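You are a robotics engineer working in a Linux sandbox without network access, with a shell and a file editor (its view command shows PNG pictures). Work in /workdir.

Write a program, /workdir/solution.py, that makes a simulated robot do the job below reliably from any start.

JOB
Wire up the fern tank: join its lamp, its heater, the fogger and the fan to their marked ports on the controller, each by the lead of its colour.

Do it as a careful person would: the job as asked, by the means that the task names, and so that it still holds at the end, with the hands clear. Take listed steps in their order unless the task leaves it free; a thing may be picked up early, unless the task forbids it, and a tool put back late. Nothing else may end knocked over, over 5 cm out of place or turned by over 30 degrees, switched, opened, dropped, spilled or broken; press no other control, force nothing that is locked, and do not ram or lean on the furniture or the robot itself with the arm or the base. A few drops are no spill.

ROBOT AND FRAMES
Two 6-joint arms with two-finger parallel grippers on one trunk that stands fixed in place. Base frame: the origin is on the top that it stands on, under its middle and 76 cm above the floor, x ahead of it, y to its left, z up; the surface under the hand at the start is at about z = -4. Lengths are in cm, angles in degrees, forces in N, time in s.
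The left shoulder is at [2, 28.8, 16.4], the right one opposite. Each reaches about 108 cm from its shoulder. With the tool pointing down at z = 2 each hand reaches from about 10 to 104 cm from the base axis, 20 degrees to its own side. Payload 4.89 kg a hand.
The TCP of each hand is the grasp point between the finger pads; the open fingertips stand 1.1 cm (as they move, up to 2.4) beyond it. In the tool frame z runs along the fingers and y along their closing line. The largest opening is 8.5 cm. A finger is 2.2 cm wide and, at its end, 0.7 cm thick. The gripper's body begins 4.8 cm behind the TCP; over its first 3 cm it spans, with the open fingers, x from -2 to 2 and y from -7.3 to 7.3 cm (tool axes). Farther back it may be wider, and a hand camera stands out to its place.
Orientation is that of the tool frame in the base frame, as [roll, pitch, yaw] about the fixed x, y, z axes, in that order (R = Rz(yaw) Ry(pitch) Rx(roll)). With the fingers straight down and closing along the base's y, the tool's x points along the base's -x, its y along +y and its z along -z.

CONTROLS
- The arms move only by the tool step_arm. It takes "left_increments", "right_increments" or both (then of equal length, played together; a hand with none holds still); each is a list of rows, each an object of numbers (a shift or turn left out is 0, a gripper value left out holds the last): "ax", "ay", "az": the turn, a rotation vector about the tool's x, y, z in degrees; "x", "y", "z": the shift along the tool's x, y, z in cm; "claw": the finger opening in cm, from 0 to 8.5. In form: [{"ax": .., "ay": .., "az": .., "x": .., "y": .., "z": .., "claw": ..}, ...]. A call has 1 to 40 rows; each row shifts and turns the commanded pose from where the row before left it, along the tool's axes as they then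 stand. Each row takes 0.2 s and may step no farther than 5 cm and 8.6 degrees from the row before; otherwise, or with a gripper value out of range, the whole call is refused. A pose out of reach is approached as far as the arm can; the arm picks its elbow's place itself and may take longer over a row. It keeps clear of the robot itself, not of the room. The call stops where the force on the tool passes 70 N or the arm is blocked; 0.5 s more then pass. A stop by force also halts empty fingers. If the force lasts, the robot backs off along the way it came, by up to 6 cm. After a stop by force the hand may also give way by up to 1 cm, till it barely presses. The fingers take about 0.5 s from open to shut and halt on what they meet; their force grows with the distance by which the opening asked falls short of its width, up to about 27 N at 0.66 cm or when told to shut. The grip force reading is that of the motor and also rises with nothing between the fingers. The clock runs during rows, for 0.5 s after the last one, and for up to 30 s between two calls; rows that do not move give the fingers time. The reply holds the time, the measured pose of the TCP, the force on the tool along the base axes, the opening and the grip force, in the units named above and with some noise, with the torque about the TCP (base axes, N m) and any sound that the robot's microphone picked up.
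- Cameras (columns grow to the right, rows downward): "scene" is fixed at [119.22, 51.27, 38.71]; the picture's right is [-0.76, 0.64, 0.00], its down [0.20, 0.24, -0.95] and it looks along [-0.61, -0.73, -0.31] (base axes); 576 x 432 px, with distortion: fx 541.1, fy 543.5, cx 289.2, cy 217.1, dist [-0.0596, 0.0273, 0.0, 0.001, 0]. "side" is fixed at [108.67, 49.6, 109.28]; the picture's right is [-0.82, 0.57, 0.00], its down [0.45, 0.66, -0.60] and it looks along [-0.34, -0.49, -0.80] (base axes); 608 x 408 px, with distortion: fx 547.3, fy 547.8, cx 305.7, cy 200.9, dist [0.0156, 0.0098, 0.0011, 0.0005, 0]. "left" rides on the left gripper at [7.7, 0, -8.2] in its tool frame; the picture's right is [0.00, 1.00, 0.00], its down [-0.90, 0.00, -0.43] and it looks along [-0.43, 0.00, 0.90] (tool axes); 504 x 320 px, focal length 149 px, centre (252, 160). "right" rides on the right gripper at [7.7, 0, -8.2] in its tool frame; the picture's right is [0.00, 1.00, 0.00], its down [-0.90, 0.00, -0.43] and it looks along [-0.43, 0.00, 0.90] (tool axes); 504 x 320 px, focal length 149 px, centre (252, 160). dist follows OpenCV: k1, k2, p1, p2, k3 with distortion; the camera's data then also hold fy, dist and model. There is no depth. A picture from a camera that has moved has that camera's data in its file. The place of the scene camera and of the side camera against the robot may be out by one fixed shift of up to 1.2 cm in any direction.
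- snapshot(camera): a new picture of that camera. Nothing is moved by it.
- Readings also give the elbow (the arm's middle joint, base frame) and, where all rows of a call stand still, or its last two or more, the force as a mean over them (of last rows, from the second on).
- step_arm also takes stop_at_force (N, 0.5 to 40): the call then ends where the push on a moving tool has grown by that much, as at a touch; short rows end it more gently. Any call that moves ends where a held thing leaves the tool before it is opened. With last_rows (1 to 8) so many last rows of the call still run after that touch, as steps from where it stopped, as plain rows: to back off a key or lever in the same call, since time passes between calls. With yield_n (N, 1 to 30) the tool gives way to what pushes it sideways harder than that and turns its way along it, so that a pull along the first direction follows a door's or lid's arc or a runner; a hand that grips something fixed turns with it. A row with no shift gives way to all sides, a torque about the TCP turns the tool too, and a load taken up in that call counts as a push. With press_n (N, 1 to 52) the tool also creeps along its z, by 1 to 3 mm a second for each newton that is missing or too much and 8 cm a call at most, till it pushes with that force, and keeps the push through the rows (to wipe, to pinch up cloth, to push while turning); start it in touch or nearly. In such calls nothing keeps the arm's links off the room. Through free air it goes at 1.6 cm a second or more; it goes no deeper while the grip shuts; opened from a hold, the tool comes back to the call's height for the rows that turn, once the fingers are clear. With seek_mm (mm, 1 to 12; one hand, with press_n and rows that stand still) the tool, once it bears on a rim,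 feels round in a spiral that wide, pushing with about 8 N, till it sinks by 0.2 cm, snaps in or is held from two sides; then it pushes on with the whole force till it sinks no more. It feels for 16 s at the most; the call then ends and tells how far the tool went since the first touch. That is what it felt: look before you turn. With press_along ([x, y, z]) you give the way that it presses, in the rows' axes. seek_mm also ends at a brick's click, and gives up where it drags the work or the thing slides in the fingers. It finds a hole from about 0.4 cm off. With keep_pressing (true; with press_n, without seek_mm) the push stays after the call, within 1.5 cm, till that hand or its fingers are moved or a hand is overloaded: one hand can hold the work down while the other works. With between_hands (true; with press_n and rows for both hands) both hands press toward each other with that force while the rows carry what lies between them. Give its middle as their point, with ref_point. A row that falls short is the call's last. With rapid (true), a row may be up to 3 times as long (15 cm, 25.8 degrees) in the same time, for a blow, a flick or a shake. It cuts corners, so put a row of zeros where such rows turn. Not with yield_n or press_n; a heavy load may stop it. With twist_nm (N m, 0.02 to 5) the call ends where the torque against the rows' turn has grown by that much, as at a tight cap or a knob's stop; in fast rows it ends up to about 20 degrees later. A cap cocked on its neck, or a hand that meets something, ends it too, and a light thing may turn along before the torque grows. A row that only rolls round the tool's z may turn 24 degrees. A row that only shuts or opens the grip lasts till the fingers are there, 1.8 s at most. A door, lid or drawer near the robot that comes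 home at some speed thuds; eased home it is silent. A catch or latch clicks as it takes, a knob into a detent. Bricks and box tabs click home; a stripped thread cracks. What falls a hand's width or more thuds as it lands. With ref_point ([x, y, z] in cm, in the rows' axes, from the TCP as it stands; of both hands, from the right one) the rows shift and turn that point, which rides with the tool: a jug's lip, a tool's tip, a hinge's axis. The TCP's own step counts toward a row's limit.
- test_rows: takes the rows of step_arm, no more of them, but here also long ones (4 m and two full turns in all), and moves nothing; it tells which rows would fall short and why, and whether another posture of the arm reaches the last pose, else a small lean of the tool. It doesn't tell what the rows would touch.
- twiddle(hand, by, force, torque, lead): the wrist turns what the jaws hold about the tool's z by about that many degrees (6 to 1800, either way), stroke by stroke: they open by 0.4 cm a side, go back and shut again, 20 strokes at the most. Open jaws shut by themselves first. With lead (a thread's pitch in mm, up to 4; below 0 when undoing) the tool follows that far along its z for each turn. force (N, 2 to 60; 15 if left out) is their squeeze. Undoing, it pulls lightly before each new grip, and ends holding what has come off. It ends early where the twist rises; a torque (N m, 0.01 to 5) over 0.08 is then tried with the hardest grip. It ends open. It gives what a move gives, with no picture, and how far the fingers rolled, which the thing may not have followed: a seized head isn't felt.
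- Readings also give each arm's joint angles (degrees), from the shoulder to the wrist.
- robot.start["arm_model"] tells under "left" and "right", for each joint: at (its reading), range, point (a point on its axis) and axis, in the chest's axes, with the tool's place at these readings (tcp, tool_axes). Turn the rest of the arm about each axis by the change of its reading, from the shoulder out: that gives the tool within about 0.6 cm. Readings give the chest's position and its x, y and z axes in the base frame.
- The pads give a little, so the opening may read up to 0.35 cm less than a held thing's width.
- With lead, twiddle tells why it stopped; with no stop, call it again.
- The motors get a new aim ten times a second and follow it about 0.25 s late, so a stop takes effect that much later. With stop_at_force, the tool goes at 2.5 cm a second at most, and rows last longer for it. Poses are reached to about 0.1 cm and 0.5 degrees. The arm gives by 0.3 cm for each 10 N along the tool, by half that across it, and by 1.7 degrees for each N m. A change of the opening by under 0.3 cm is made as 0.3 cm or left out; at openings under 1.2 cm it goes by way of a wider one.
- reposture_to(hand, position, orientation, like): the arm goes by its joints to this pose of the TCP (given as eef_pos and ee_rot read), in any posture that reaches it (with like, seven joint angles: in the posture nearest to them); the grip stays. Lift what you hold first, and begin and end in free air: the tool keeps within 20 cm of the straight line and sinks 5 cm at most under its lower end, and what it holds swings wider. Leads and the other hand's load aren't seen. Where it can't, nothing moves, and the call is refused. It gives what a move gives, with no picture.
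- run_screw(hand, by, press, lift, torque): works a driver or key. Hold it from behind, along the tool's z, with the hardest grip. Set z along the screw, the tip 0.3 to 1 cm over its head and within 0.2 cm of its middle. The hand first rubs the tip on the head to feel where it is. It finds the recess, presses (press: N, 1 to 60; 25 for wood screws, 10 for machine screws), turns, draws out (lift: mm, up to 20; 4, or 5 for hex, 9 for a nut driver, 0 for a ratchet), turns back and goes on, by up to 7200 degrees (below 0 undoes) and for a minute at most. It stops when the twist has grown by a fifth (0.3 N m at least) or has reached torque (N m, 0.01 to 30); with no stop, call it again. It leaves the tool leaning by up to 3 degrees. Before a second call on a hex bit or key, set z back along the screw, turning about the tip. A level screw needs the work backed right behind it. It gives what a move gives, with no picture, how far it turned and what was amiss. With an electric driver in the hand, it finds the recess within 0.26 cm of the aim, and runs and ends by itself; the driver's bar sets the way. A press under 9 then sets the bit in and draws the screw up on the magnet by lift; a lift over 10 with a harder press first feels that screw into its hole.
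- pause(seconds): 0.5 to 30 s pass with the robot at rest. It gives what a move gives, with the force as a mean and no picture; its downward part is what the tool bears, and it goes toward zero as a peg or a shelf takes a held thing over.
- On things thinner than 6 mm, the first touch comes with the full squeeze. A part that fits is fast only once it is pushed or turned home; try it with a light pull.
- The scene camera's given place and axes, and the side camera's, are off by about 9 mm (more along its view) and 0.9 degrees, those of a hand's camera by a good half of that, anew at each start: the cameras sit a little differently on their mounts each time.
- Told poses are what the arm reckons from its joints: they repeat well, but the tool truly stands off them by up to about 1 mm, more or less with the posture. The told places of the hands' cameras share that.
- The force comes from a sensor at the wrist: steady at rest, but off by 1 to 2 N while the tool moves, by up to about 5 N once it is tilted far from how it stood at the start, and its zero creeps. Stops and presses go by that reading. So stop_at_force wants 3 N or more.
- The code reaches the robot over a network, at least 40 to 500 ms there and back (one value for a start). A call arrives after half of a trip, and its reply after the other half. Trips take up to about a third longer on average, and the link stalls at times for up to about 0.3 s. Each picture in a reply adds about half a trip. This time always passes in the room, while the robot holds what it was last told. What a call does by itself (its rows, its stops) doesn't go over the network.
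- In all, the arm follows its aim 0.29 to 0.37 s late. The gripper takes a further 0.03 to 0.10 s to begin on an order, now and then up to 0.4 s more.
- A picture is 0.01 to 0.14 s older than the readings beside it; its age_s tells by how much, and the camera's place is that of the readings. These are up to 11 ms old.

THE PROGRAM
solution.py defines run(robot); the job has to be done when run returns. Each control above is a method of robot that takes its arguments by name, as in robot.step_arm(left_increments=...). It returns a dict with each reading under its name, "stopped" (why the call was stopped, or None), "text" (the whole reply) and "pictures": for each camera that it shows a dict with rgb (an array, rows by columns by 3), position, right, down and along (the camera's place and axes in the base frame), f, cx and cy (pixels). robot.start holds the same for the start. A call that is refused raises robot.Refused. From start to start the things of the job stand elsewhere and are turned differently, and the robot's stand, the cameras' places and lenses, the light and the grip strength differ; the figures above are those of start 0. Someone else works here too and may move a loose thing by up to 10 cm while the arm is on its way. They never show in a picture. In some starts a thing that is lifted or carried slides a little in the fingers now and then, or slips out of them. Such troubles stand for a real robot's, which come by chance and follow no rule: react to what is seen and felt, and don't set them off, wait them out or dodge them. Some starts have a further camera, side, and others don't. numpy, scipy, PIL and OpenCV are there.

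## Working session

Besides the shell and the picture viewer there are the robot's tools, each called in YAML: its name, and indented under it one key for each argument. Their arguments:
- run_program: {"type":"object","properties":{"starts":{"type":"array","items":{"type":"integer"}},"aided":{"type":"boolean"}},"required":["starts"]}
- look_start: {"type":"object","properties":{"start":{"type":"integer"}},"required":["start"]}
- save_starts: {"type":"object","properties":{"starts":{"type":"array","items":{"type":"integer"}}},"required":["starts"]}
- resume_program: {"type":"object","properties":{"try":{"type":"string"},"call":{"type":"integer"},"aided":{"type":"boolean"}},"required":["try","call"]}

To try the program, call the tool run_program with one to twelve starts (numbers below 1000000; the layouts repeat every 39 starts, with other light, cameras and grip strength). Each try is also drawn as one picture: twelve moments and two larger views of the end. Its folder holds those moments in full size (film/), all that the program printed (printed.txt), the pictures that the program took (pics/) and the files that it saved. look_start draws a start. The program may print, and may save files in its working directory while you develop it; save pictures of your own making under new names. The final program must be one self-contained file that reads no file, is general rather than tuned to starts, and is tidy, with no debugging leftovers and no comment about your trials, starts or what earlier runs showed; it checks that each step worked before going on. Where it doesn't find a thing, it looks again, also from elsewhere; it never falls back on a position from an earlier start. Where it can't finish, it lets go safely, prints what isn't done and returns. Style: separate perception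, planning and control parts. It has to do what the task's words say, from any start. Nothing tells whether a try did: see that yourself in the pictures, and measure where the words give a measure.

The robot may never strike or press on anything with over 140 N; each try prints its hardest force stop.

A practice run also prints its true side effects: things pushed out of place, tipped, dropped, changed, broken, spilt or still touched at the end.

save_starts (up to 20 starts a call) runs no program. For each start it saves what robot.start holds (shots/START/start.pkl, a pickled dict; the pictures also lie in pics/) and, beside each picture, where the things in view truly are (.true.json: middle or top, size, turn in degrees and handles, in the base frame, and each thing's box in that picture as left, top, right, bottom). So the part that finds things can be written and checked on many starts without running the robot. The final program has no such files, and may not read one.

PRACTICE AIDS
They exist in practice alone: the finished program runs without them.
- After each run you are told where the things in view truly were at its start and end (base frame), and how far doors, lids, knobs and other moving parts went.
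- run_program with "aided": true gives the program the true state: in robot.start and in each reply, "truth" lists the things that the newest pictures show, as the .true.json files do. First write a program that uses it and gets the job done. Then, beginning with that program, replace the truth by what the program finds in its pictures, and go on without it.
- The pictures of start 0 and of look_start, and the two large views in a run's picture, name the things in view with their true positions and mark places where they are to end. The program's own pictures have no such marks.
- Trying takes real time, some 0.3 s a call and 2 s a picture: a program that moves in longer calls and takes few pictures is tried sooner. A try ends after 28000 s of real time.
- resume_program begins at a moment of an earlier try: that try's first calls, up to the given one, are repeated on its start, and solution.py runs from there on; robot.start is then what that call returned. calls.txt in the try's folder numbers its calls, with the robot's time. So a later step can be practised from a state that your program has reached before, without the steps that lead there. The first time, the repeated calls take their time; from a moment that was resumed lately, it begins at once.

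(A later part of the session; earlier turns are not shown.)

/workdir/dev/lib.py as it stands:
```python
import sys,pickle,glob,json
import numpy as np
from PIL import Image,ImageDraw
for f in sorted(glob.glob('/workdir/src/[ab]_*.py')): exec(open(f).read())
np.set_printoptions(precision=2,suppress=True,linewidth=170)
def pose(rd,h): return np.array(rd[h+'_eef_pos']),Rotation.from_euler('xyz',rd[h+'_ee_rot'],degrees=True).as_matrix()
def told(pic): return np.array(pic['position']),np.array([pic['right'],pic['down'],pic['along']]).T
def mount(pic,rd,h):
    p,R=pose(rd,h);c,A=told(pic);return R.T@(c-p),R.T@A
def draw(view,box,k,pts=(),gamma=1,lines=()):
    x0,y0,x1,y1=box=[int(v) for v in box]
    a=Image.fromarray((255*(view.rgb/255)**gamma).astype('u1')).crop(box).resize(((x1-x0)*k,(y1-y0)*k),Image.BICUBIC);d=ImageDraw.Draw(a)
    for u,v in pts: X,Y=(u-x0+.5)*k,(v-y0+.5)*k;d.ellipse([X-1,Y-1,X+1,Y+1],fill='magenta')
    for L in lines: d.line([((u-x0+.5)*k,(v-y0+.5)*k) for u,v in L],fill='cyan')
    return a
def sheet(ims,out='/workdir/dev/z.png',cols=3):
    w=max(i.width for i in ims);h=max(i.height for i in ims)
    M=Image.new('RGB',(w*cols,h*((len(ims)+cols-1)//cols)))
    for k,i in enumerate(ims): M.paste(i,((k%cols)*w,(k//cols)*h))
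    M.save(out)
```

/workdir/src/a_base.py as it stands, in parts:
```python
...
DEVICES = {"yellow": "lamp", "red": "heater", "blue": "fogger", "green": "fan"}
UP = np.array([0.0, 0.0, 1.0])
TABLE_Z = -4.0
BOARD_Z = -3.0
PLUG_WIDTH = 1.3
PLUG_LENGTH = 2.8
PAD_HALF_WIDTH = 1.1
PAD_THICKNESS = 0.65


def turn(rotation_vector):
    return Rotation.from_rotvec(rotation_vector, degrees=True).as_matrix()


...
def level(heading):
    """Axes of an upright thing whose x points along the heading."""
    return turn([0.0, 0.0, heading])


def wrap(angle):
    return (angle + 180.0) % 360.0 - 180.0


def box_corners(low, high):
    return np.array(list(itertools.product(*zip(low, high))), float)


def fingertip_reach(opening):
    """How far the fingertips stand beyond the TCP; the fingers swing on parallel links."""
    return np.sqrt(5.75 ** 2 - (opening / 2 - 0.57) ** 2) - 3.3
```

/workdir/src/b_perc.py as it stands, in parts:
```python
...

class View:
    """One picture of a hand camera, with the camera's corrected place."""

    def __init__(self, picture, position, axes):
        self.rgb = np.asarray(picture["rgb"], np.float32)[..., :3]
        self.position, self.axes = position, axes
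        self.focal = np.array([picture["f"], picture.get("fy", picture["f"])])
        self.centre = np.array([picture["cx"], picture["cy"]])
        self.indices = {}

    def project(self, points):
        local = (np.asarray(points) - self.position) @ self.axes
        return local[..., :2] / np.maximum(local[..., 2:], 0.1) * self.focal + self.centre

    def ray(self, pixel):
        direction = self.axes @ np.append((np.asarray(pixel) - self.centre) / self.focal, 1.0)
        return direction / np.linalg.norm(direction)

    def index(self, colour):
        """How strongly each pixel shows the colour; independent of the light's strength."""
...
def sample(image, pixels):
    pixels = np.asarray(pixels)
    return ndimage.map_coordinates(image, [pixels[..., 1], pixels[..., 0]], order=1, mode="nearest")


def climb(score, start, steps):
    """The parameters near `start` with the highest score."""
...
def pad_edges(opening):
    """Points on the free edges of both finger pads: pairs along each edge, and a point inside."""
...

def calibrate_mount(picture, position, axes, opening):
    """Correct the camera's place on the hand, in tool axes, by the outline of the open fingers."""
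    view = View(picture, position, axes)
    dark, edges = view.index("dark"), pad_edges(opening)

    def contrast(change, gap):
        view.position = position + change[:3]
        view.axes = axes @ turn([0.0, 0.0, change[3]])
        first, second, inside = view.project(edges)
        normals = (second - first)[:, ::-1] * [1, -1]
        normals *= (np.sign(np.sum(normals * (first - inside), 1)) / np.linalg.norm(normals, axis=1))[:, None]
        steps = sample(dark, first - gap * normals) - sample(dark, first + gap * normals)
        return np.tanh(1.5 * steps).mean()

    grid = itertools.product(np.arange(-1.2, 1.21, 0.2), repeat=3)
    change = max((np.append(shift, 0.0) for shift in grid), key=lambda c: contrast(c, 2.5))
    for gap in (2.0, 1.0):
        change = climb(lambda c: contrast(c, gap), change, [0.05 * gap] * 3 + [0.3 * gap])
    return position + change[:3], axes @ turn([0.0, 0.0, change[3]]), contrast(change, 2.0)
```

```bash
cd /workdir; cat >> dev/lib.py <<'E'
_t=np.radians(25.46)
NOM=(np.array([7.7,0,-8.2]),np.array([[0,1,0],[-np.cos(_t),0,-np.sin(_t)],[-np.sin(_t),0,np.cos(_t)]]).T)
def tool(pic):
    c,A=told(pic);R=A@NOM[1].T;return c-R@NOM[0],R
def mkview(pic,cal):
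    p,R=tool(pic);return View(pic,p+R@cal[0],R@cal[1])
def load(d):
    L=pickle.load(open(d+'/log.pkl','rb'));V={};cal={};T={}
    for tag,h,r,rd in L:
        if tag in('S1','R0'): cal[h]=calibrate_mount(r['pictures'][h],*NOM,8.52)[:2]
    for tag,h,r,rd in L:
        if h in cal: V[tag]=mkview(r['pictures'][h],cal[h])
        for t in r['truth']: T[t['name']+(' far' if 'plug' in t['name'] and t['centre'][0]>70 else '')]=t
    return V,T
E
cat > dev/t3.py <<'E'
exec(open('/workdir/dev/lib.py').read())
a=[]
for s in range(1,8):
    st=pickle.load(open(f'shots/{s}/start.pkl','rb'))
    for h in('left','right'): A=mount(st['pictures'][h],st,h)[1];a.append(np.degrees(np.arctan2(-A[0,2],A[2,2])))
print(np.mean(a),np.std(a))
ims=[]
for s in (1,26):
    V,T=load(f'runs/012_start{s}')
    for nm,tag,dx in (('airing fan','fog_near',0),('fogger','near30',0),('controller','heat',-2.2),('fern tank','far30',-5.8),('fern tank','ctl',-5.8)):
        t=T[nm];R=level(t['yaw']-180);c=np.array([*t['centre'][:2],0]);d=t['size'][1]/2
        X,Z=np.meshgrid(np.arange(-3,3,.02),np.arange(3.5,-3.2,-.02));P=c+np.dstack([X*-1+dx,X*0+d,Z])@R.T
        uv=V[tag].project(P).astype('f4');o=cv2.remap(V[tag].rgb,uv[...,0],uv[...,1],cv2.INTER_CUBIC).clip(0,255).astype('u1')
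        for k in range(-3,4): o[:8,min(299,150+50*k)]=(0,255,255);o[175+50*k,:8]=(0,255,255)
        o[175,::6]=(0,255,255);o[::6,150]=(0,255,255);ims.append(Image.fromarray(o))
    print(T['fern tank'],T['controller']['centre'])
sheet(ims,cols=5)
E
python dev/t3.py
```

```text
25.51135708244296 0.06700938438662658
{'name': 'fern tank', 'centre': [99.6, -28.5, 6.5], 'size': [20.0, 10.0, 19.0], 'yaw': 178.0, 'tilt': 0, 'foot_top_z': [-3.0, 16.0]} [77.1, -27.8, 0.5]
{'name': 'fern tank', 'centre': [93.7, -31.4, 6.5], 'size': [20.0, 10.0, 19.0], 'yaw': -180.0, 'tilt': 0, 'foot_top_z': [-3.0, 16.0]} [71.2, -31.6, 0.5]
```

View /workdir/dev/z.png

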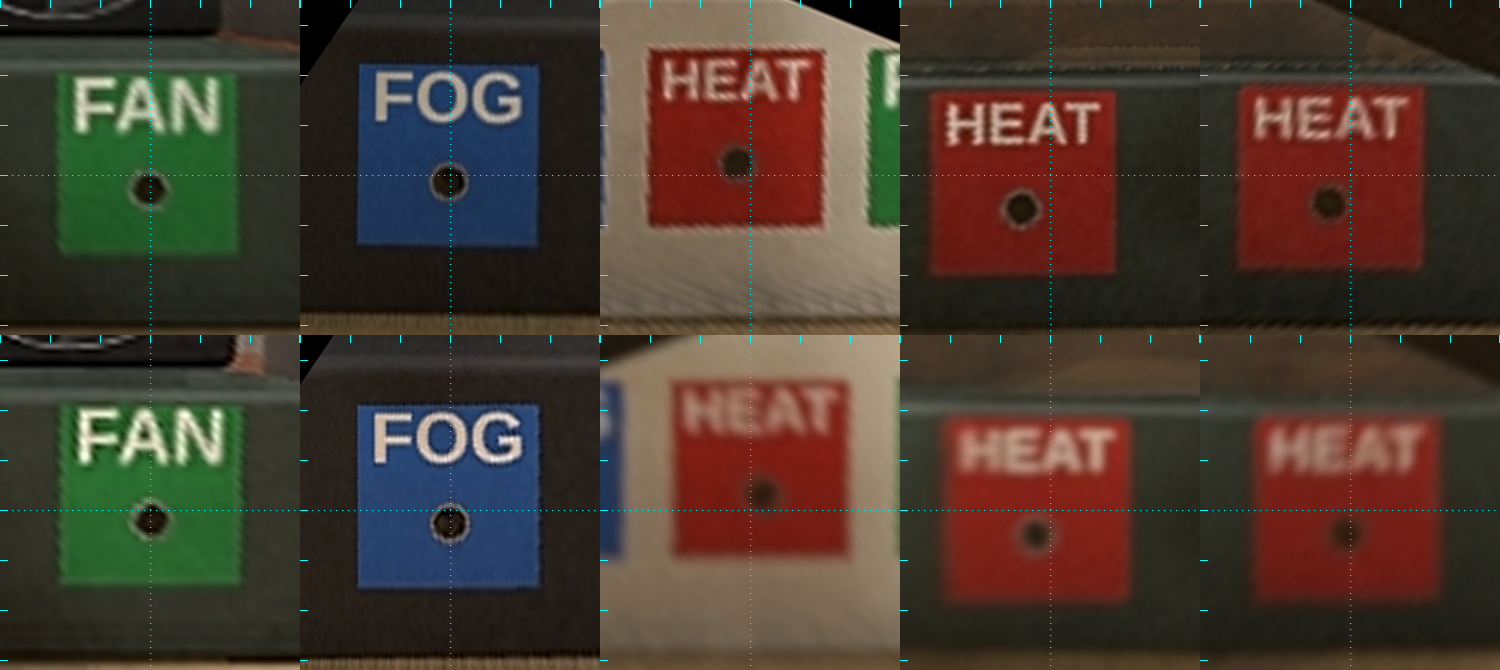

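```bash
cd /workdir; sed -i 's/_t=np.radians(25.46)/_t=np.radians(25.5)/' dev/lib.py; cat >> src/b_perc.py <<'E'


def label_points(margin):
    """Points just inside and just outside a label's edge, from its hole; x points into the hole."""
    inside, outside = [], []
    for points, m in ((inside, -margin), (outside, margin)):
        for height in (-0.8, -0.3, 0.2, 0.7):
            points += [[0, side * (LABEL_HALF_WIDTH + m), height] for side in (-1, 1)]
        for across in (-1.1, -0.4, 0.4, 1.1):
            points += [[0, across, -LABEL_BELOW - m]]
    inside += [[0, across, 0.7] for across in (-0.6, 0.6)]
    outside += [[0, across, LABEL_ABOVE + margin] for across in (-0.9, 0.9)]
    return np.array(inside), np.array(outside)


def label_score(views, colour, holes, heading, margin):
    """How well a label with its hole at each of `holes` fits the pictures that show that place."""
    inside, outside = (holes[..., None, :] + points @ level(heading).T for points in label_points(margin))
    total, count = 0.0, 0.0
    for view in views:
        image = np.clip(view.index(colour), 0.25, 0.75)
        seen = view.shows(holes)
        step = sample(image, view.project(inside)) - sample(image, view.project(outside))
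        total, count = total + seen * 2 * step.mean(-1), count + seen
    return total / np.maximum(count, min(len(views), 2))


def find_labels(views, colour, low, high, headings, most):
    """The best labels of a colour within a box, as (hole, heading)."""
    grid = np.stack(np.meshgrid(*(np.arange(a, b + 0.1, 0.9) for a, b in zip(low, high))), -1).reshape(-1, 3)
    coloured = sum(view.shows(grid) * (sample(view.index(colour), view.project(grid - 0.8 * UP)) > 0.4)
                   for view in views)
    grid = grid[coloured >= min(len(views), 2)]
    scores = np.array([label_score(views, colour, grid, heading, 0.6) for heading in headings])
    found = []
    while len(found) < most and scores.size and scores.max() > 0.4:
        k, i = np.unravel_index(scores.argmax(), scores.shape)
        hole = climb(lambda p: label_score(views, colour, p, headings[k], 0.4), grid[i], [0.4] * 3)
        if label_score(views, colour, hole, headings[k], 0.5) > 0.55:
            found.append((hole, headings[k]))
        scores[:, np.linalg.norm(grid - grid[i], axis=1) < 6] = 0
    return found


def find_hole(view, colour, guess, heading, reach):
    """The ray through the dark hole on a label, looked for within `reach` of the guess."""
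    pitch = 0.04
    span = np.arange(-reach - 1.0, reach + 1.01, pitch)
    across, height = np.meshgrid(span, span)
    points = guess + np.dstack([0 * across, across, height]) @ level(heading).T
    chroma = np.clip(view.index(colour), 0, None) * view.rgb.max(2)
    pixels = view.project(points)
    patch = cv2.GaussianBlur(sample(chroma, pixels), (0, 0), 0.17 / pitch)
    tint = cv2.GaussianBlur(sample(view.index(colour), pixels), (0, 0), 0.1 / pitch)
    around = [np.round(0.72 / pitch * np.array([np.cos(a), np.sin(a)])).astype(int)
              for a in np.radians(np.arange(0, 360, 45))]
    ring = np.array([np.roll(patch, shift, (0, 1)) for shift in around])
    on_label = np.min([np.roll(tint, shift, (0, 1)) for shift in around], 0) > 0.38
    depth = (1 - patch / (ring.mean(0) + 1)) * on_label * (np.hypot(across, height) < reach)
    depth *= ring.min(0) > 0.6 * ring.mean(0)
    best = np.unravel_index(depth.argmax(), depth.shape)
    if depth[best] < 0.25 or patch[best] > ndimage.minimum_filter(patch, 7)[best] + 0.03 * ring.mean(0)[best]:
        return None
    weight = np.clip(depth - 0.6 * depth[best], 0, None) * (np.linalg.norm(points - points[best], axis=2) < 0.5)
    return view.ray(view.project(np.tensordot(weight, points, 2) / weight.sum()))


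def meet(rays, guess, doubt):
    """The point nearest to all rays (origin, direction); `doubt` is how far off the guess may be."""
    normal, target = np.eye(3) / doubt ** 2, guess / doubt ** 2
    for origin, direction in rays:
        across = (np.eye(3) - np.outer(direction, direction)) / (0.005 * np.linalg.norm(guess - origin)) ** 2
        normal, target = normal + across, target + across @ origin
    return np.linalg.solve(normal, target)


def outline(view, corners, count=36):
    """Evenly spread points on the outline of a convex body, and the outward normals there."""
    hull = cv2.convexHull(view.project(corners).astype(np.float32))[:, 0].astype(float)
    edges = np.roll(hull, -1, 0) - hull
    lengths = np.linalg.norm(edges, axis=1) + 1e-6
    ends = np.cumsum(lengths)
    along = (np.arange(count) + 0.5) / count * ends[-1]
    k = np.searchsorted(ends, along)
    tangents = edges[k] / lengths[k, None]
    return hull[k] + tangents * (along - ends[k] + lengths[k])[:, None], tangents[:, ::-1] * [1, -1]


def plug_score(views, colour, middle, axes, margin):
    """How well a plug's body, x toward its tip, fits the pictures."""
    half = np.array([PLUG_LENGTH, PLUG_WIDTH - 0.1, PLUG_WIDTH - 0.1]) / 2
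    corners = middle + box_corners(-half, half) @ axes.T
    scores = []
    for view in views:
        points, normals = outline(view, corners)
        gap = max(0.8, margin * view.focal[0] / np.linalg.norm(middle - view.position))
        inner, outer = np.clip(sample(view.index(colour), [points - gap * normals, points + gap * normals]), 0.2, 0.8)
        scores.append((inner - outer).mean() / 0.6)
    return np.mean(scores)


def find_plugs(views, colour, low, high):
    """The plugs of a colour that lie within a rectangle, as (score, middle of the body, axes)."""
    pitch = 0.15
    x, y = np.meshgrid(*(np.arange(a, b, pitch) for a, b in zip(low, high)))
    found = []
    for height in (BOARD_Z, TABLE_Z, BOARD_Z + 1.0):
        ground = np.dstack([x, y, np.full_like(x, height + PLUG_WIDTH / 2)])
        seen = np.array([view.shows(ground) for view in views])
        tint = np.array([sample(view.index(colour), view.project(ground)) > 0.45 for view in views])
        solid = (tint | ~seen).all(0) & (seen.sum(0) >= min(len(views), 2))
        thickness = ndimage.gaussian_filter(ndimage.distance_transform_edt(solid) * pitch, 2)
        peaks = (thickness > 0.36) & (thickness == ndimage.maximum_filter(thickness, 21))
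        for guess in ground[peaks]:
            if all(np.linalg.norm(guess - other[1]) > 2.0 for other in found):
                plug = fit_plug([view for view in views if view.shows(guess)], colour, guess)
                if plug[0] > 0.4 and all(np.linalg.norm(plug[1] - other[1]) > 2.0 for other in found):
                    found.append(plug)
    return found


def fit_plug(views, colour, guess):
    """Fit a lying plug near the guess; its tip is the end without the coloured boot."""
    def score(p, margin):
        return plug_score(views, colour, p[:3], level(p[3]), margin)

    def boot(p):
        points = p[:3] + np.outer(-PLUG_LENGTH / 2 - np.array([0.3, 0.6, 0.9, 1.2, 1.5]), level(p[3])[:, 0])
        return sum(np.clip(sample(view.index(colour), view.project(points)), 0.2, 0.7).sum() for view in views)

    best = max((np.append(guess + shift * level(heading)[:, 0], heading)
                for heading in range(0, 180, 15) for shift in (-0.6, 0.0, 0.6)), key=lambda p: score(p, 0.3))
    for margin in (0.3, 0.12):
        best = climb(lambda p: score(p, margin) - 0.02 * (p[2] - guess[2]) ** 2, best, [margin] * 3 + [20 * margin])
    best = max((best, best + [0, 0, 0, 180]), key=boot)
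    return score(best, 0.25), best[:3], level(best[3])
E
python - <<'E'
s=open('/workdir/src/b_perc.py').read()
s=s.replace('''    def ray(self, pixel):''','''    def shows(self, points):
        """Whether the points lie in the picture and clear of the fingers."""
        u, v = np.moveaxis(self.project(points), -1, 0)
        height, width = self.rgb.shape[:2]
        inside = (u > 8) & (u < width - 8) & (v > 8) & (v < height - 8)
        return inside & (sample(self.covered, np.stack([u, v], -1)) < 0.5)

    def cover(self, parts):
        """Mark what the hand's own parts, each given by its corners, hide."""
        for corners in parts:
            hull = cv2.convexHull(np.round(self.project(corners)).astype(np.int32))
            cv2.fillConvexPoly(self.covered, hull, 1.0)
        self.covered = cv2.dilate(self.covered, np.ones((7, 7), np.uint8))

    def ray(self, pixel):''').replace('''        self.indices = {}
''','''        self.covered = np.zeros(self.rgb.shape[:2], np.float32)
        self.indices = {}
''').replace('''    return ndimage.map_coordinates(image, [pixels[..., 1], pixels[..., 0]], order=1, mode="nearest")''','''    values = ndimage.map_coordinates(image, pixels.reshape(-1, 2).T[::-1], order=1, mode="nearest")
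    return values.reshape(pixels.shape[:-1])''')
open('/workdir/src/b_perc.py','w').write(s)
s=open('/workdir/src/a_base.py').read()
s=s.replace("PAD_HALF_WIDTH = 1.1","LABEL_HALF_WIDTH = 1.8\nLABEL_BELOW = 1.3\nLABEL_ABOVE = 2.3\nPAD_HALF_WIDTH = 1.1")
s+='''
def finger_parts(opening):
    """Corners of the convex parts of both fingers and the palm, in tool axes."""
    inner, tip = opening / 2, fingertip_reach(opening)
    swing = np.arcsin(3.7 / 5.75) - np.arcsin((inner - 0.57) / 5.75)
    knuckle_y, knuckle_z = 3.75 + 3.15 * np.cos(swing), -8.6 + 3.15 * np.sin(swing)
    profiles = [
        (PAD_HALF_WIDTH, [(inner, tip), (inner + PAD_THICKNESS, tip), (inner, tip - 3.8), (inner + 0.8, tip - 3.8)]),
        (0.8, [(inner + 0.7, tip - 1.0), (inner + 1.3, tip - 1.4), (inner + 3.1, tip - 4.8), (inner + 0.5, tip - 5.0)]),
        (1.2, [(inner + 3.1, tip - 4.8), (knuckle_y, knuckle_z), (3.0, -9.0), (inner + 1.5, tip - 5.0)]),
        (1.9, [(inner + 0.1, tip - 4.2), (inner + 1.3, tip - 4.2), (2.0, -7.0), (0.7, -7.0)]),
    ]
    return [np.array([[x, side * y, z] for x in (-half, half) for y, z in profile])
            for half, profile in profiles for side in (-1, 1)] + [box_corners([-2.5, -3, -8], [2.5, 3, -4.8])]

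'''
open('/workdir/src/a_base.py','w').write(s)
s=open('/workdir/dev/lib.py').read()
s=s.replace("""def mkview(pic,cal):
    p,R=tool(pic);return View(pic,p+R@cal[0],R@cal[1])""","""def mkview(pic,cal,w):
    p,R=tool(pic);v=View(pic,p+R@cal[0],R@cal[1]);v.cover([p+c@R.T for c in finger_parts(w)]);return v""").replace("mkview(r['pictures'][h],cal[h])","mkview(r['pictures'][h],cal[h],rd[h+'_width'])")
open('/workdir/dev/lib.py','w').write(s)
E
cat > dev/t4.py <<'E'
exec(open('/workdir/dev/lib.py').read())
import time
ims=[]
for s in (1,15,26):
    V,T=load(f'runs/012_start{s}');print('==',s)
    def tr(nm,dx,z): t=T[nm];return np.array([*t['centre'][:2],z])+level(t['yaw']-180)@[dx,5,0]
    S={'green':[tr('airing fan',0,-.2),tr('controller',-6.6,.2)],'red':[tr('controller',-2.2,.2),tr('fern tank',-6,-.6),],'blue':[tr('fogger',0,-.2),tr('controller',2.2,.2)],'yellow':[tr('controller',6.6,.2),tr('fern tank',-6,12.8)]}
    for c in S:
        t=time.time();F=find_labels([V['L0'],V['S1'],V['S2']],c,[15,-40,-2],[110,-8,15],[-90],3)
        print(c,round(time.time()-t,1),[min((h-p for p in S[c]),key=np.linalg.norm) for h,_ in F],end=' | ')
        for p in S[c]:
          for tags in (['fog_far','fog_near','near0','near30'],['far15','far30','heat','lamp','ctl']):
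            rays=[(V[k].position,find_hole(V[k],c,p,-90,1.2)) for k in tags if V[k].shows(p) and np.linalg.norm(V[k].position-p)<28];n=len(rays);rays=[r for r in rays if r[1] is not None]
            if n: print(f'{len(rays)}/{n}',meet(rays,p,3.)-p if len(rays)>1 else '',end=' ')
        print()
    for c in S:
        for tags,lo,hi,sf in ((['near0','near30'],(25,-26),(60,0),''),(['far15','far30'],(75,-26),(105,0),' far'),(['heat','lamp'],(75,-26),(105,0),' far')):
            t=time.time();p=np.array(T[c+' barrel plug'+sf]['centre']);F=find_plugs([V[k] for k in tags],c,lo,hi)
            print(c[0],tags[0],[(round(float(q),2),(m-p).round(2).tolist(),round(float(np.degrees(np.arctan2(A[1,0],A[0,0]))))) for q,m,A in F],round(time.time()-t,1),end='; ')
        print()
    if s==1:
      for k in('near30','heat'):
        v=V[k];v.rgb=v.rgb*(1-.0*v.covered[...,None])+60*v.covered[...,None]*[0,1,0];v.rgb=v.rgb.clip(0,255);ims.append(draw(v,(0,0,504,320),1))
sheet(ims,cols=2)
E
python dev/t4.py
```

```text
== 1
green 0.1 [array([-0.1 , -1.04, -0.81]), array([-0.93, -2.  , -1.65]), array([ 4.73, 10.72, -2.28])] | 3/3 [-0.01 -0.02 -0.13] 1/1  1/1  
red 0.1 [array([ 0.13, -1.11, -0.85])] | 1/1  4/4 [ 0.68  0.   -0.04] 
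blue 0.1 [array([-0.27, -2.11, -1.64]), array([ 0.35, -0.77, -0.66]), array([-7.96,  4.31, -2.16])] | 4/4 [-0.04 -0.18 -0.14] 2/2 [ 0.24 -0.12 -0.  ] 
yellow 0.1 [array([-0.9 ,  1.17,  0.33]), array([-38.63,   8.39,  -3.1 ]), array([13.86,  7.38, -2.75])] | 3/3 [ 0.29 -0.03 -0.09] 
g near0 [(0.7, [0.09, 0.0, -0.56], 180)] 0.1; g far15 [(0.76, [0.61, 0.0, -0.77], -2)] 0.1; g heat [(0.78, [0.1, -0.2, -0.31], -1)] 0.1; 
r near0 [(0.63, [0.04, -0.01, -0.38], 177)] 0.1; r far15 [(0.42, [-3.06, -15.83, 0.48], 131), (0.67, [0.55, 0.15, -0.57], 0)] 0.4; r heat [] 0.0; 
b near0 [(0.67, [0.35, 0.05, -0.29], 5), (0.43, [8.32, -4.13, 2.52], -6)] 0.3; b far15 [(0.73, [0.57, -0.29, -0.68], -4)] 0.1; b heat [(0.69, [0.15, -0.23, -0.25], 3)] 0.1; 
y near0 [(0.71, [0.29, 0.01, -0.04], 179)] 0.1; y far15 [(0.7, [-0.06, 0.1, -0.13], -2)] 0.1; y heat [(0.71, [0.19, -0.2, -0.24], -3)] 0.1; 
== 15
green 0.1 [array([-0.36, -0.59, -0.32]), array([ 4.87, 11.  , -1.87])] | 3/3 [-0.07  0.23 -0.  ] 1/1  
red 0.1 [array([-0.15, -0.62, -0.29])] | 1/1  4/4 [0.59 0.05 0.17] 
blue 0.1 [array([-0.43, -0.41, -0.48]), array([ 0.06, -0.63, -0.36]), array([-7.99,  4.85, -1.78])] | 4/4 [-0.09  0.22  0.03] 2/2 [ 0.09 -0.3   0.18] 
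yellow 0.1 [array([ 0.3 , -0.89, -0.31]), array([-38.2 ,   9.83,  -2.43])] | 2/3 [ 0.33 -0.08  0.02] 
g near0 [(0.64, [-0.11, 0.08, -0.5], -179)] 0.1; g far15 [(0.74, [0.6, -0.18, -0.62], -3)] 0.1; g heat [(0.79, [0.03, -0.56, -0.45], -2)] 0.1; 
r near0 [(0.57, [-0.05, 0.07, -0.36], 175)] 0.1; r far15 [(0.64, [0.94, 0.12, -0.72], -1)] 0.5; r heat [] 0.0; 
b near0 [(0.63, [0.0, 0.12, -0.29], 5), (0.42, [8.2, -4.7, 1.69], -4)] 0.3; b far15 [(0.75, [0.46, -0.39, -0.49], -7)] 0.1; b heat [(0.71, [-0.0, -0.6, -0.25], 0)] 0.1; 
y near0 [(0.65, [0.14, 0.16, -0.05], 178)] 0.1; y far15 [(0.72, [0.11, -0.06, -0.03], -3)] 0.1; y heat [(0.71, [0.1, -0.56, -0.31], -2), (0.42, [-15.35, -9.95, 1.29], 177)] 0.1; 
== 26
green 0.1 [array([-0.18, -0.08,  0.05]), array([ 4.38, 11.44, -1.91])] | 3/3 [0.1  0.17 0.03] 1/1  1/1  
red 0.1 [array([-0.07, -0.1 ,  0.06]), array([-0.15,  0.59,  0.57]), array([-29.69,  14.53,  -2.33])] | 4/4 [0.4  0.01 0.12] 
blue 0.1 [array([0.07, 0.87, 0.49]), array([ 0.09, -0.17,  0.02]), array([0.08, 0.85, 0.48])] | 4/4 [0.05 0.07 0.01] 1/1  
yellow 0.1 [array([ 0.25, -0.18,  0.07]), array([-38.34,   7.92,  -2.23])] | 2/3 [0.08 0.21 0.12] 
g near0 [(0.74, [0.15, 0.12, -0.42], -177)] 0.1; g far15 [(0.68, [0.76, -0.13, -0.98], -2)] 0.1; g heat [(0.67, [0.02, -0.29, -0.43], 6)] 0.1; 
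r near0 [(0.68, [0.22, 0.03, -0.22], 179)] 0.1; r far15 [(0.54, [0.51, 0.0, -0.49], 2)] 0.1; r heat [(0.64, [0.18, -0.18, -0.35], 0)] 0.1; 
b near0 [(0.72, [0.14, 0.1, -0.33], -174)] 0.1; b far15 [(0.66, [0.9, -0.68, -0.88], -3)] 0.1; b heat [(0.57, [-0.0, -0.3, -0.18], 3)] 0.1; 
y near0 [(0.69, [0.13, 0.06, -0.13], -179)] 0.1; y far15 [(0.59, [-0.02, -0.06, -0.1], -1)] 0.1; y heat [(0.61, [0.02, -0.18, -0.16], -1)] 0.1; 
```

View /workdir/dev/z.png

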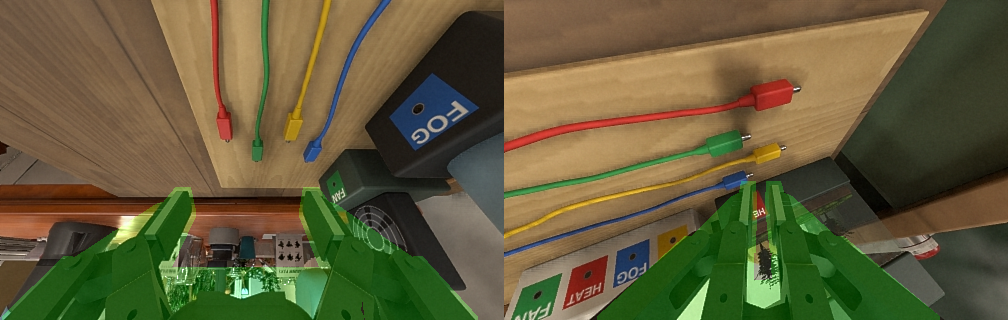

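```bash
cd /workdir; python - <<'E'
s=open('/workdir/src/b_perc.py').read()
i=s.index('def calibrate_mount');j=s.index('def label_points')
s=s[:i]+'''def calibrate_mount(shots):
    """The camera's true place and axes on the hand, from the fingers' outline in (picture, opening) pairs."""
    views = [(View(picture, CAMERA_PLACE, CAMERA_AXES), pad_edges(opening)) for picture, opening in shots]

    def mount(change):
        return CAMERA_PLACE + CAMERA_AXES @ change[:3], CAMERA_AXES @ turn([0.0, 0.0, change[3]])

    def contrast(change, gap):
        scores = []
        for view, edges in views:
            view.position, view.axes = mount(change)
            first, second, inside = view.project(edges)
            normals = (second - first)[:, ::-1] * [1, -1]
            normals *= (np.sign(np.sum(normals * (first - inside), 1)) / np.linalg.norm(normals, axis=1))[:, None]
            inner, outer = sample(view.index("dark"), [first - gap * normals, first + gap * normals])
            scores.append(np.tanh(1.5 * (inner - outer)).mean())
        return np.mean(scores)

    across = np.arange(-1.6, 1.61, 0.2)
    grid = itertools.product(across, across, np.arange(-2.4, 2.41, 0.3), [0.0])
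    change = np.array(max(grid, key=lambda c: contrast(np.array(c), 2.5)))
    for gap in (2.0, 1.0):
        change = climb(lambda c: contrast(c, gap), change, [0.05 * gap] * 3 + [0.3 * gap])
    return mount(change), contrast(change, 2.0)


'''+s[j:]
i=s.index('def plug_score')
s=s[:i]+'''def plug_score(views, colour, middle, axes, margin):
    """How well a plug's body, x toward its tip, fits the pictures."""
    half = np.array([PLUG_LENGTH, PLUG_WIDTH - 0.1, PLUG_WIDTH - 0.1]) / 2
    corners = middle + box_corners(-half, half) @ axes.T
    scores = []
    for view in views:
        points, normals = outline(view, corners)
        gap = max(0.8, margin * view.focal[0] / np.linalg.norm(middle - view.position))
        inner, outer = sample(view.index(colour), [points - gap * normals, points + gap * normals])
        scores.append(np.mean(np.tanh(2 * (inner - outer)) * np.clip(inner / 0.4, 0, 1)))
    return np.mean(scores)


def cable_score(views, colour, middle, axes):
    """How surely an unbroken cable leaves the plug's rear end."""
    behind = np.arange(0.4, 2.3, 0.3)[:, None]
    aside = np.linspace(-1, 1, 9) * (0.1 + 0.3 * behind)
    points = middle + np.dstack([0 * aside - PLUG_LENGTH / 2 - behind, aside, 0 * aside - 0.1 * behind]) @ axes.T
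    return np.mean([sample(view.index(colour), view.project(points)).max(1).min() for view in views])


def fit_plug(views, colour, guess):
    """Fit a plug that lies level at the height of the guess."""
    def pose(p):
        return np.append(p[:2], guess[2]), level(p[2])

    def score(p, margin):
        return plug_score(views, colour, *pose(p), margin)

    best = max((np.append(guess[:2] + shift * level(heading)[:2, 0], heading)
                for heading in range(0, 180, 15) for shift in (-0.6, 0.0, 0.6)), key=lambda p: score(p, 0.3))
    for margin in (0.3, 0.12):
        best = climb(lambda p: score(p, margin), best, [margin, margin, 20 * margin])
    best = max((best, best + [0, 0, 180]), key=lambda p: cable_score(views, colour, *pose(p)))
    return Plug(colour, pose(best)[0], wrap(best[2]), score(best, 0.25))


def find_plugs(views, colour, low, high):
    """The plugs of a colour that lie on the board or the table within a rectangle, best first."""
    pitch = 0.15
    x, y = np.meshgrid(*(np.arange(a, b, pitch) for a, b in zip(low, high)))
    fits = []
    for height in (BOARD_Z, TABLE_Z):
        ground = np.dstack([x, y, np.full_like(x, height + PLUG_WIDTH / 2)])
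        seen = np.array([view.shows(ground) for view in views])
        tint = np.array([sample(view.index(colour), view.project(ground)) > 0.4 for view in views])
        solid = (tint | ~seen).all(0) & seen.any(0)
        thickness = ndimage.gaussian_filter(ndimage.distance_transform_edt(solid) * pitch, 2)
        peaks = (thickness > 0.34) & (thickness < 1.3) & (thickness == ndimage.maximum_filter(thickness, 21))
        fits += [fit_plug([view for view in views if view.shows(guess)], colour, guess) for guess in ground[peaks][:12]]
    found = []
    for plug in sorted(fits, key=lambda fit: -fit.score):
        if plug.score > 0.45 and all(np.linalg.norm(plug.middle - other.middle) > 2.5 for other in found):
            found.append(plug)
    return found
'''
s=s.replace('''class View:''','''@dataclass
class Plug:
    colour: str
    middle: np.ndarray
    heading: float
    score: float


class View:''')
open('/workdir/src/b_perc.py','w').write(s)
s=open('/workdir/src/a_base.py').read()
s=s.replace("PAD_THICKNESS = 0.65\n","""PAD_THICKNESS = 0.65
CAMERA_PLACE = np.array([7.7, 0.0, -8.2])
CAMERA_AXES = Rotation.from_euler("zy", [90.0, -25.5], degrees=True).as_matrix()
""")
open('/workdir/src/a_base.py','w').write(s)
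s=open('/workdir/dev/lib.py').read()
s=s.replace("calibrate_mount(r['pictures'][h],*NOM,8.52)[:2]","calibrate_mount([(r['pictures'][h],8.52)])[0]")
open('/workdir/dev/lib.py','w').write(s)
E
cat > dev/t5.py <<'E'
exec(open('/workdir/dev/lib.py').read())
import time
print(np.abs(CAMERA_AXES-NOM[1]).max())
for s in (1,15,26):
    V,T=load(f'runs/012_start{s}');print('==',s,T['climate set board']['yaw'])
    for c in DEVICES:
        for tags,lo,hi,sf in ((['near0','near30'],(25,-26),(60,0),''),(['near30'],(25,-26),(60,0),''),(['far15','far30'],(75,-26),(105,0),' far'),(['heat','lamp'],(75,-26),(105,0),' far')):
            t=time.time();p=np.array(T[c+' barrel plug'+sf]['centre']);F=find_plugs([V[k] for k in tags],c,lo,hi)
            print(c[0],' '.join(f'{f.score:.2f} {(f.middle-p).round(1)} {f.heading:.0f}' for f in F if np.linalg.norm(f.middle-p)<3),len(F),end=' | ')
        print()
E
python dev/t5.py
```

```text
2.220446049250313e-16
== 1 178.0
y 0.68 [ 0.3  0.  -0.1] 179 1 | y 0.71 [ 0.3  0.  -0.1] -180 1 | y 0.66 [-0.2  0.1 -0.1] -2 1 | y 0.67 [ 0.1 -0.  -0.1] -4 1 | 
r 0.75 [ 0.2 -0.1 -0.1] 177 1 | r 0.75 [-0.7  0.2 -1.1] 179 1 | r 0.75 [-0.3  0.  -0.1] 0 1 | r 0.78 [ 0.5 -0.7 -1.1] -0 1 | 
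b 0.88 [ 0.4  0.1 -0.1] -180 1 | b 0.89 [ 0.4  0.1 -0.1] -179 1 | b 0.88 [-0.1  0.2 -0.1] -3 1 | b 0.85 [ 0.2 -0.  -0.1] -0 1 | 
g 0.82 [ 0.5  0.  -0.1] 178 1 | g 0.85 [-0.8 -0.  -1.1] 178 1 | g 0.85 [-0.2  0.1 -0.1] -2 1 | g 0.84 [ 0.1 -0.  -0.1] -1 1 | 
== 15 177.0
y 0.64 [ 0.1  0.2 -0.1] 178 1 | y 0.67 [-0.8 -0.2 -1.1] 177 1 | y 0.68 [ 0.1 -0.1 -0.1] -3 2 | y 0.66 [ 0.1 -0.3 -0.1] -3 1 | 
r 0.70 [ 0.1  0.  -0.1] 176 1 | r 0.72 [-0.9  0.2 -1.1] 177 1 | r 0.76 [ 0.   0.  -0.1] -1 1 | r 0.79 [ 0.4 -0.7 -1.1] -1 1 | 
b 0.86 [ 0.1  0.2 -0.1] 180 1 | b 0.88 [ 0.1  0.2 -0.1] 180 2 | b 0.88 [ 0.1 -0.  -0.1] -5 1 | b 0.86 [ 0.  -0.4 -0.1] -3 1 | 
g 0.79 [ 0.3  0.1 -0.1] 179 1 | g 0.82 [-1.1  0.  -1.1] 176 1 | g 0.84 [-0.  -0.1 -0.1] -3 1 | g 0.80 [ 0.  -0.4 -0.1] -2 1 | 
== 26 -180.0
y 0.67 [ 0.2  0.1 -0.1] -179 1 | y 0.70 [ 0.2  0.1 -0.1] -178 1 | y 0.59 [-0.1 -0.  -0.1] -1 1 | y 0.61 [ 0.  -0.1 -0.1] -1 1 | 
r 0.74 [ 0.3  0.  -0.1] 179 1 | r 0.74 [ 0.3  0.  -0.1] 179 1 | r 0.66 [-0.1 -0.1 -0.1] 2 1 | r 0.69 [ 0.1 -0.1 -0.1] 1 1 | 
b 0.89 [ 0.3  0.2 -0.1] -177 1 | b 0.91 [ 0.2  0.2 -0.1] -178 1 | b 0.84 [ 1.  -0.8 -1.1] 1 1 | b 0.81 [ 0.  -0.1 -0.1] 1 1 | 
g 0.86 [ 0.4  0.2 -0.1] -180 1 | g 0.87 [-1.   0.  -1.1] 180 1 | g 0.83 [ 0.9 -0.2 -1.1] 1 1 | g 0.81 [ 0.  -0.1 -0.1] 0 1 | 
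```

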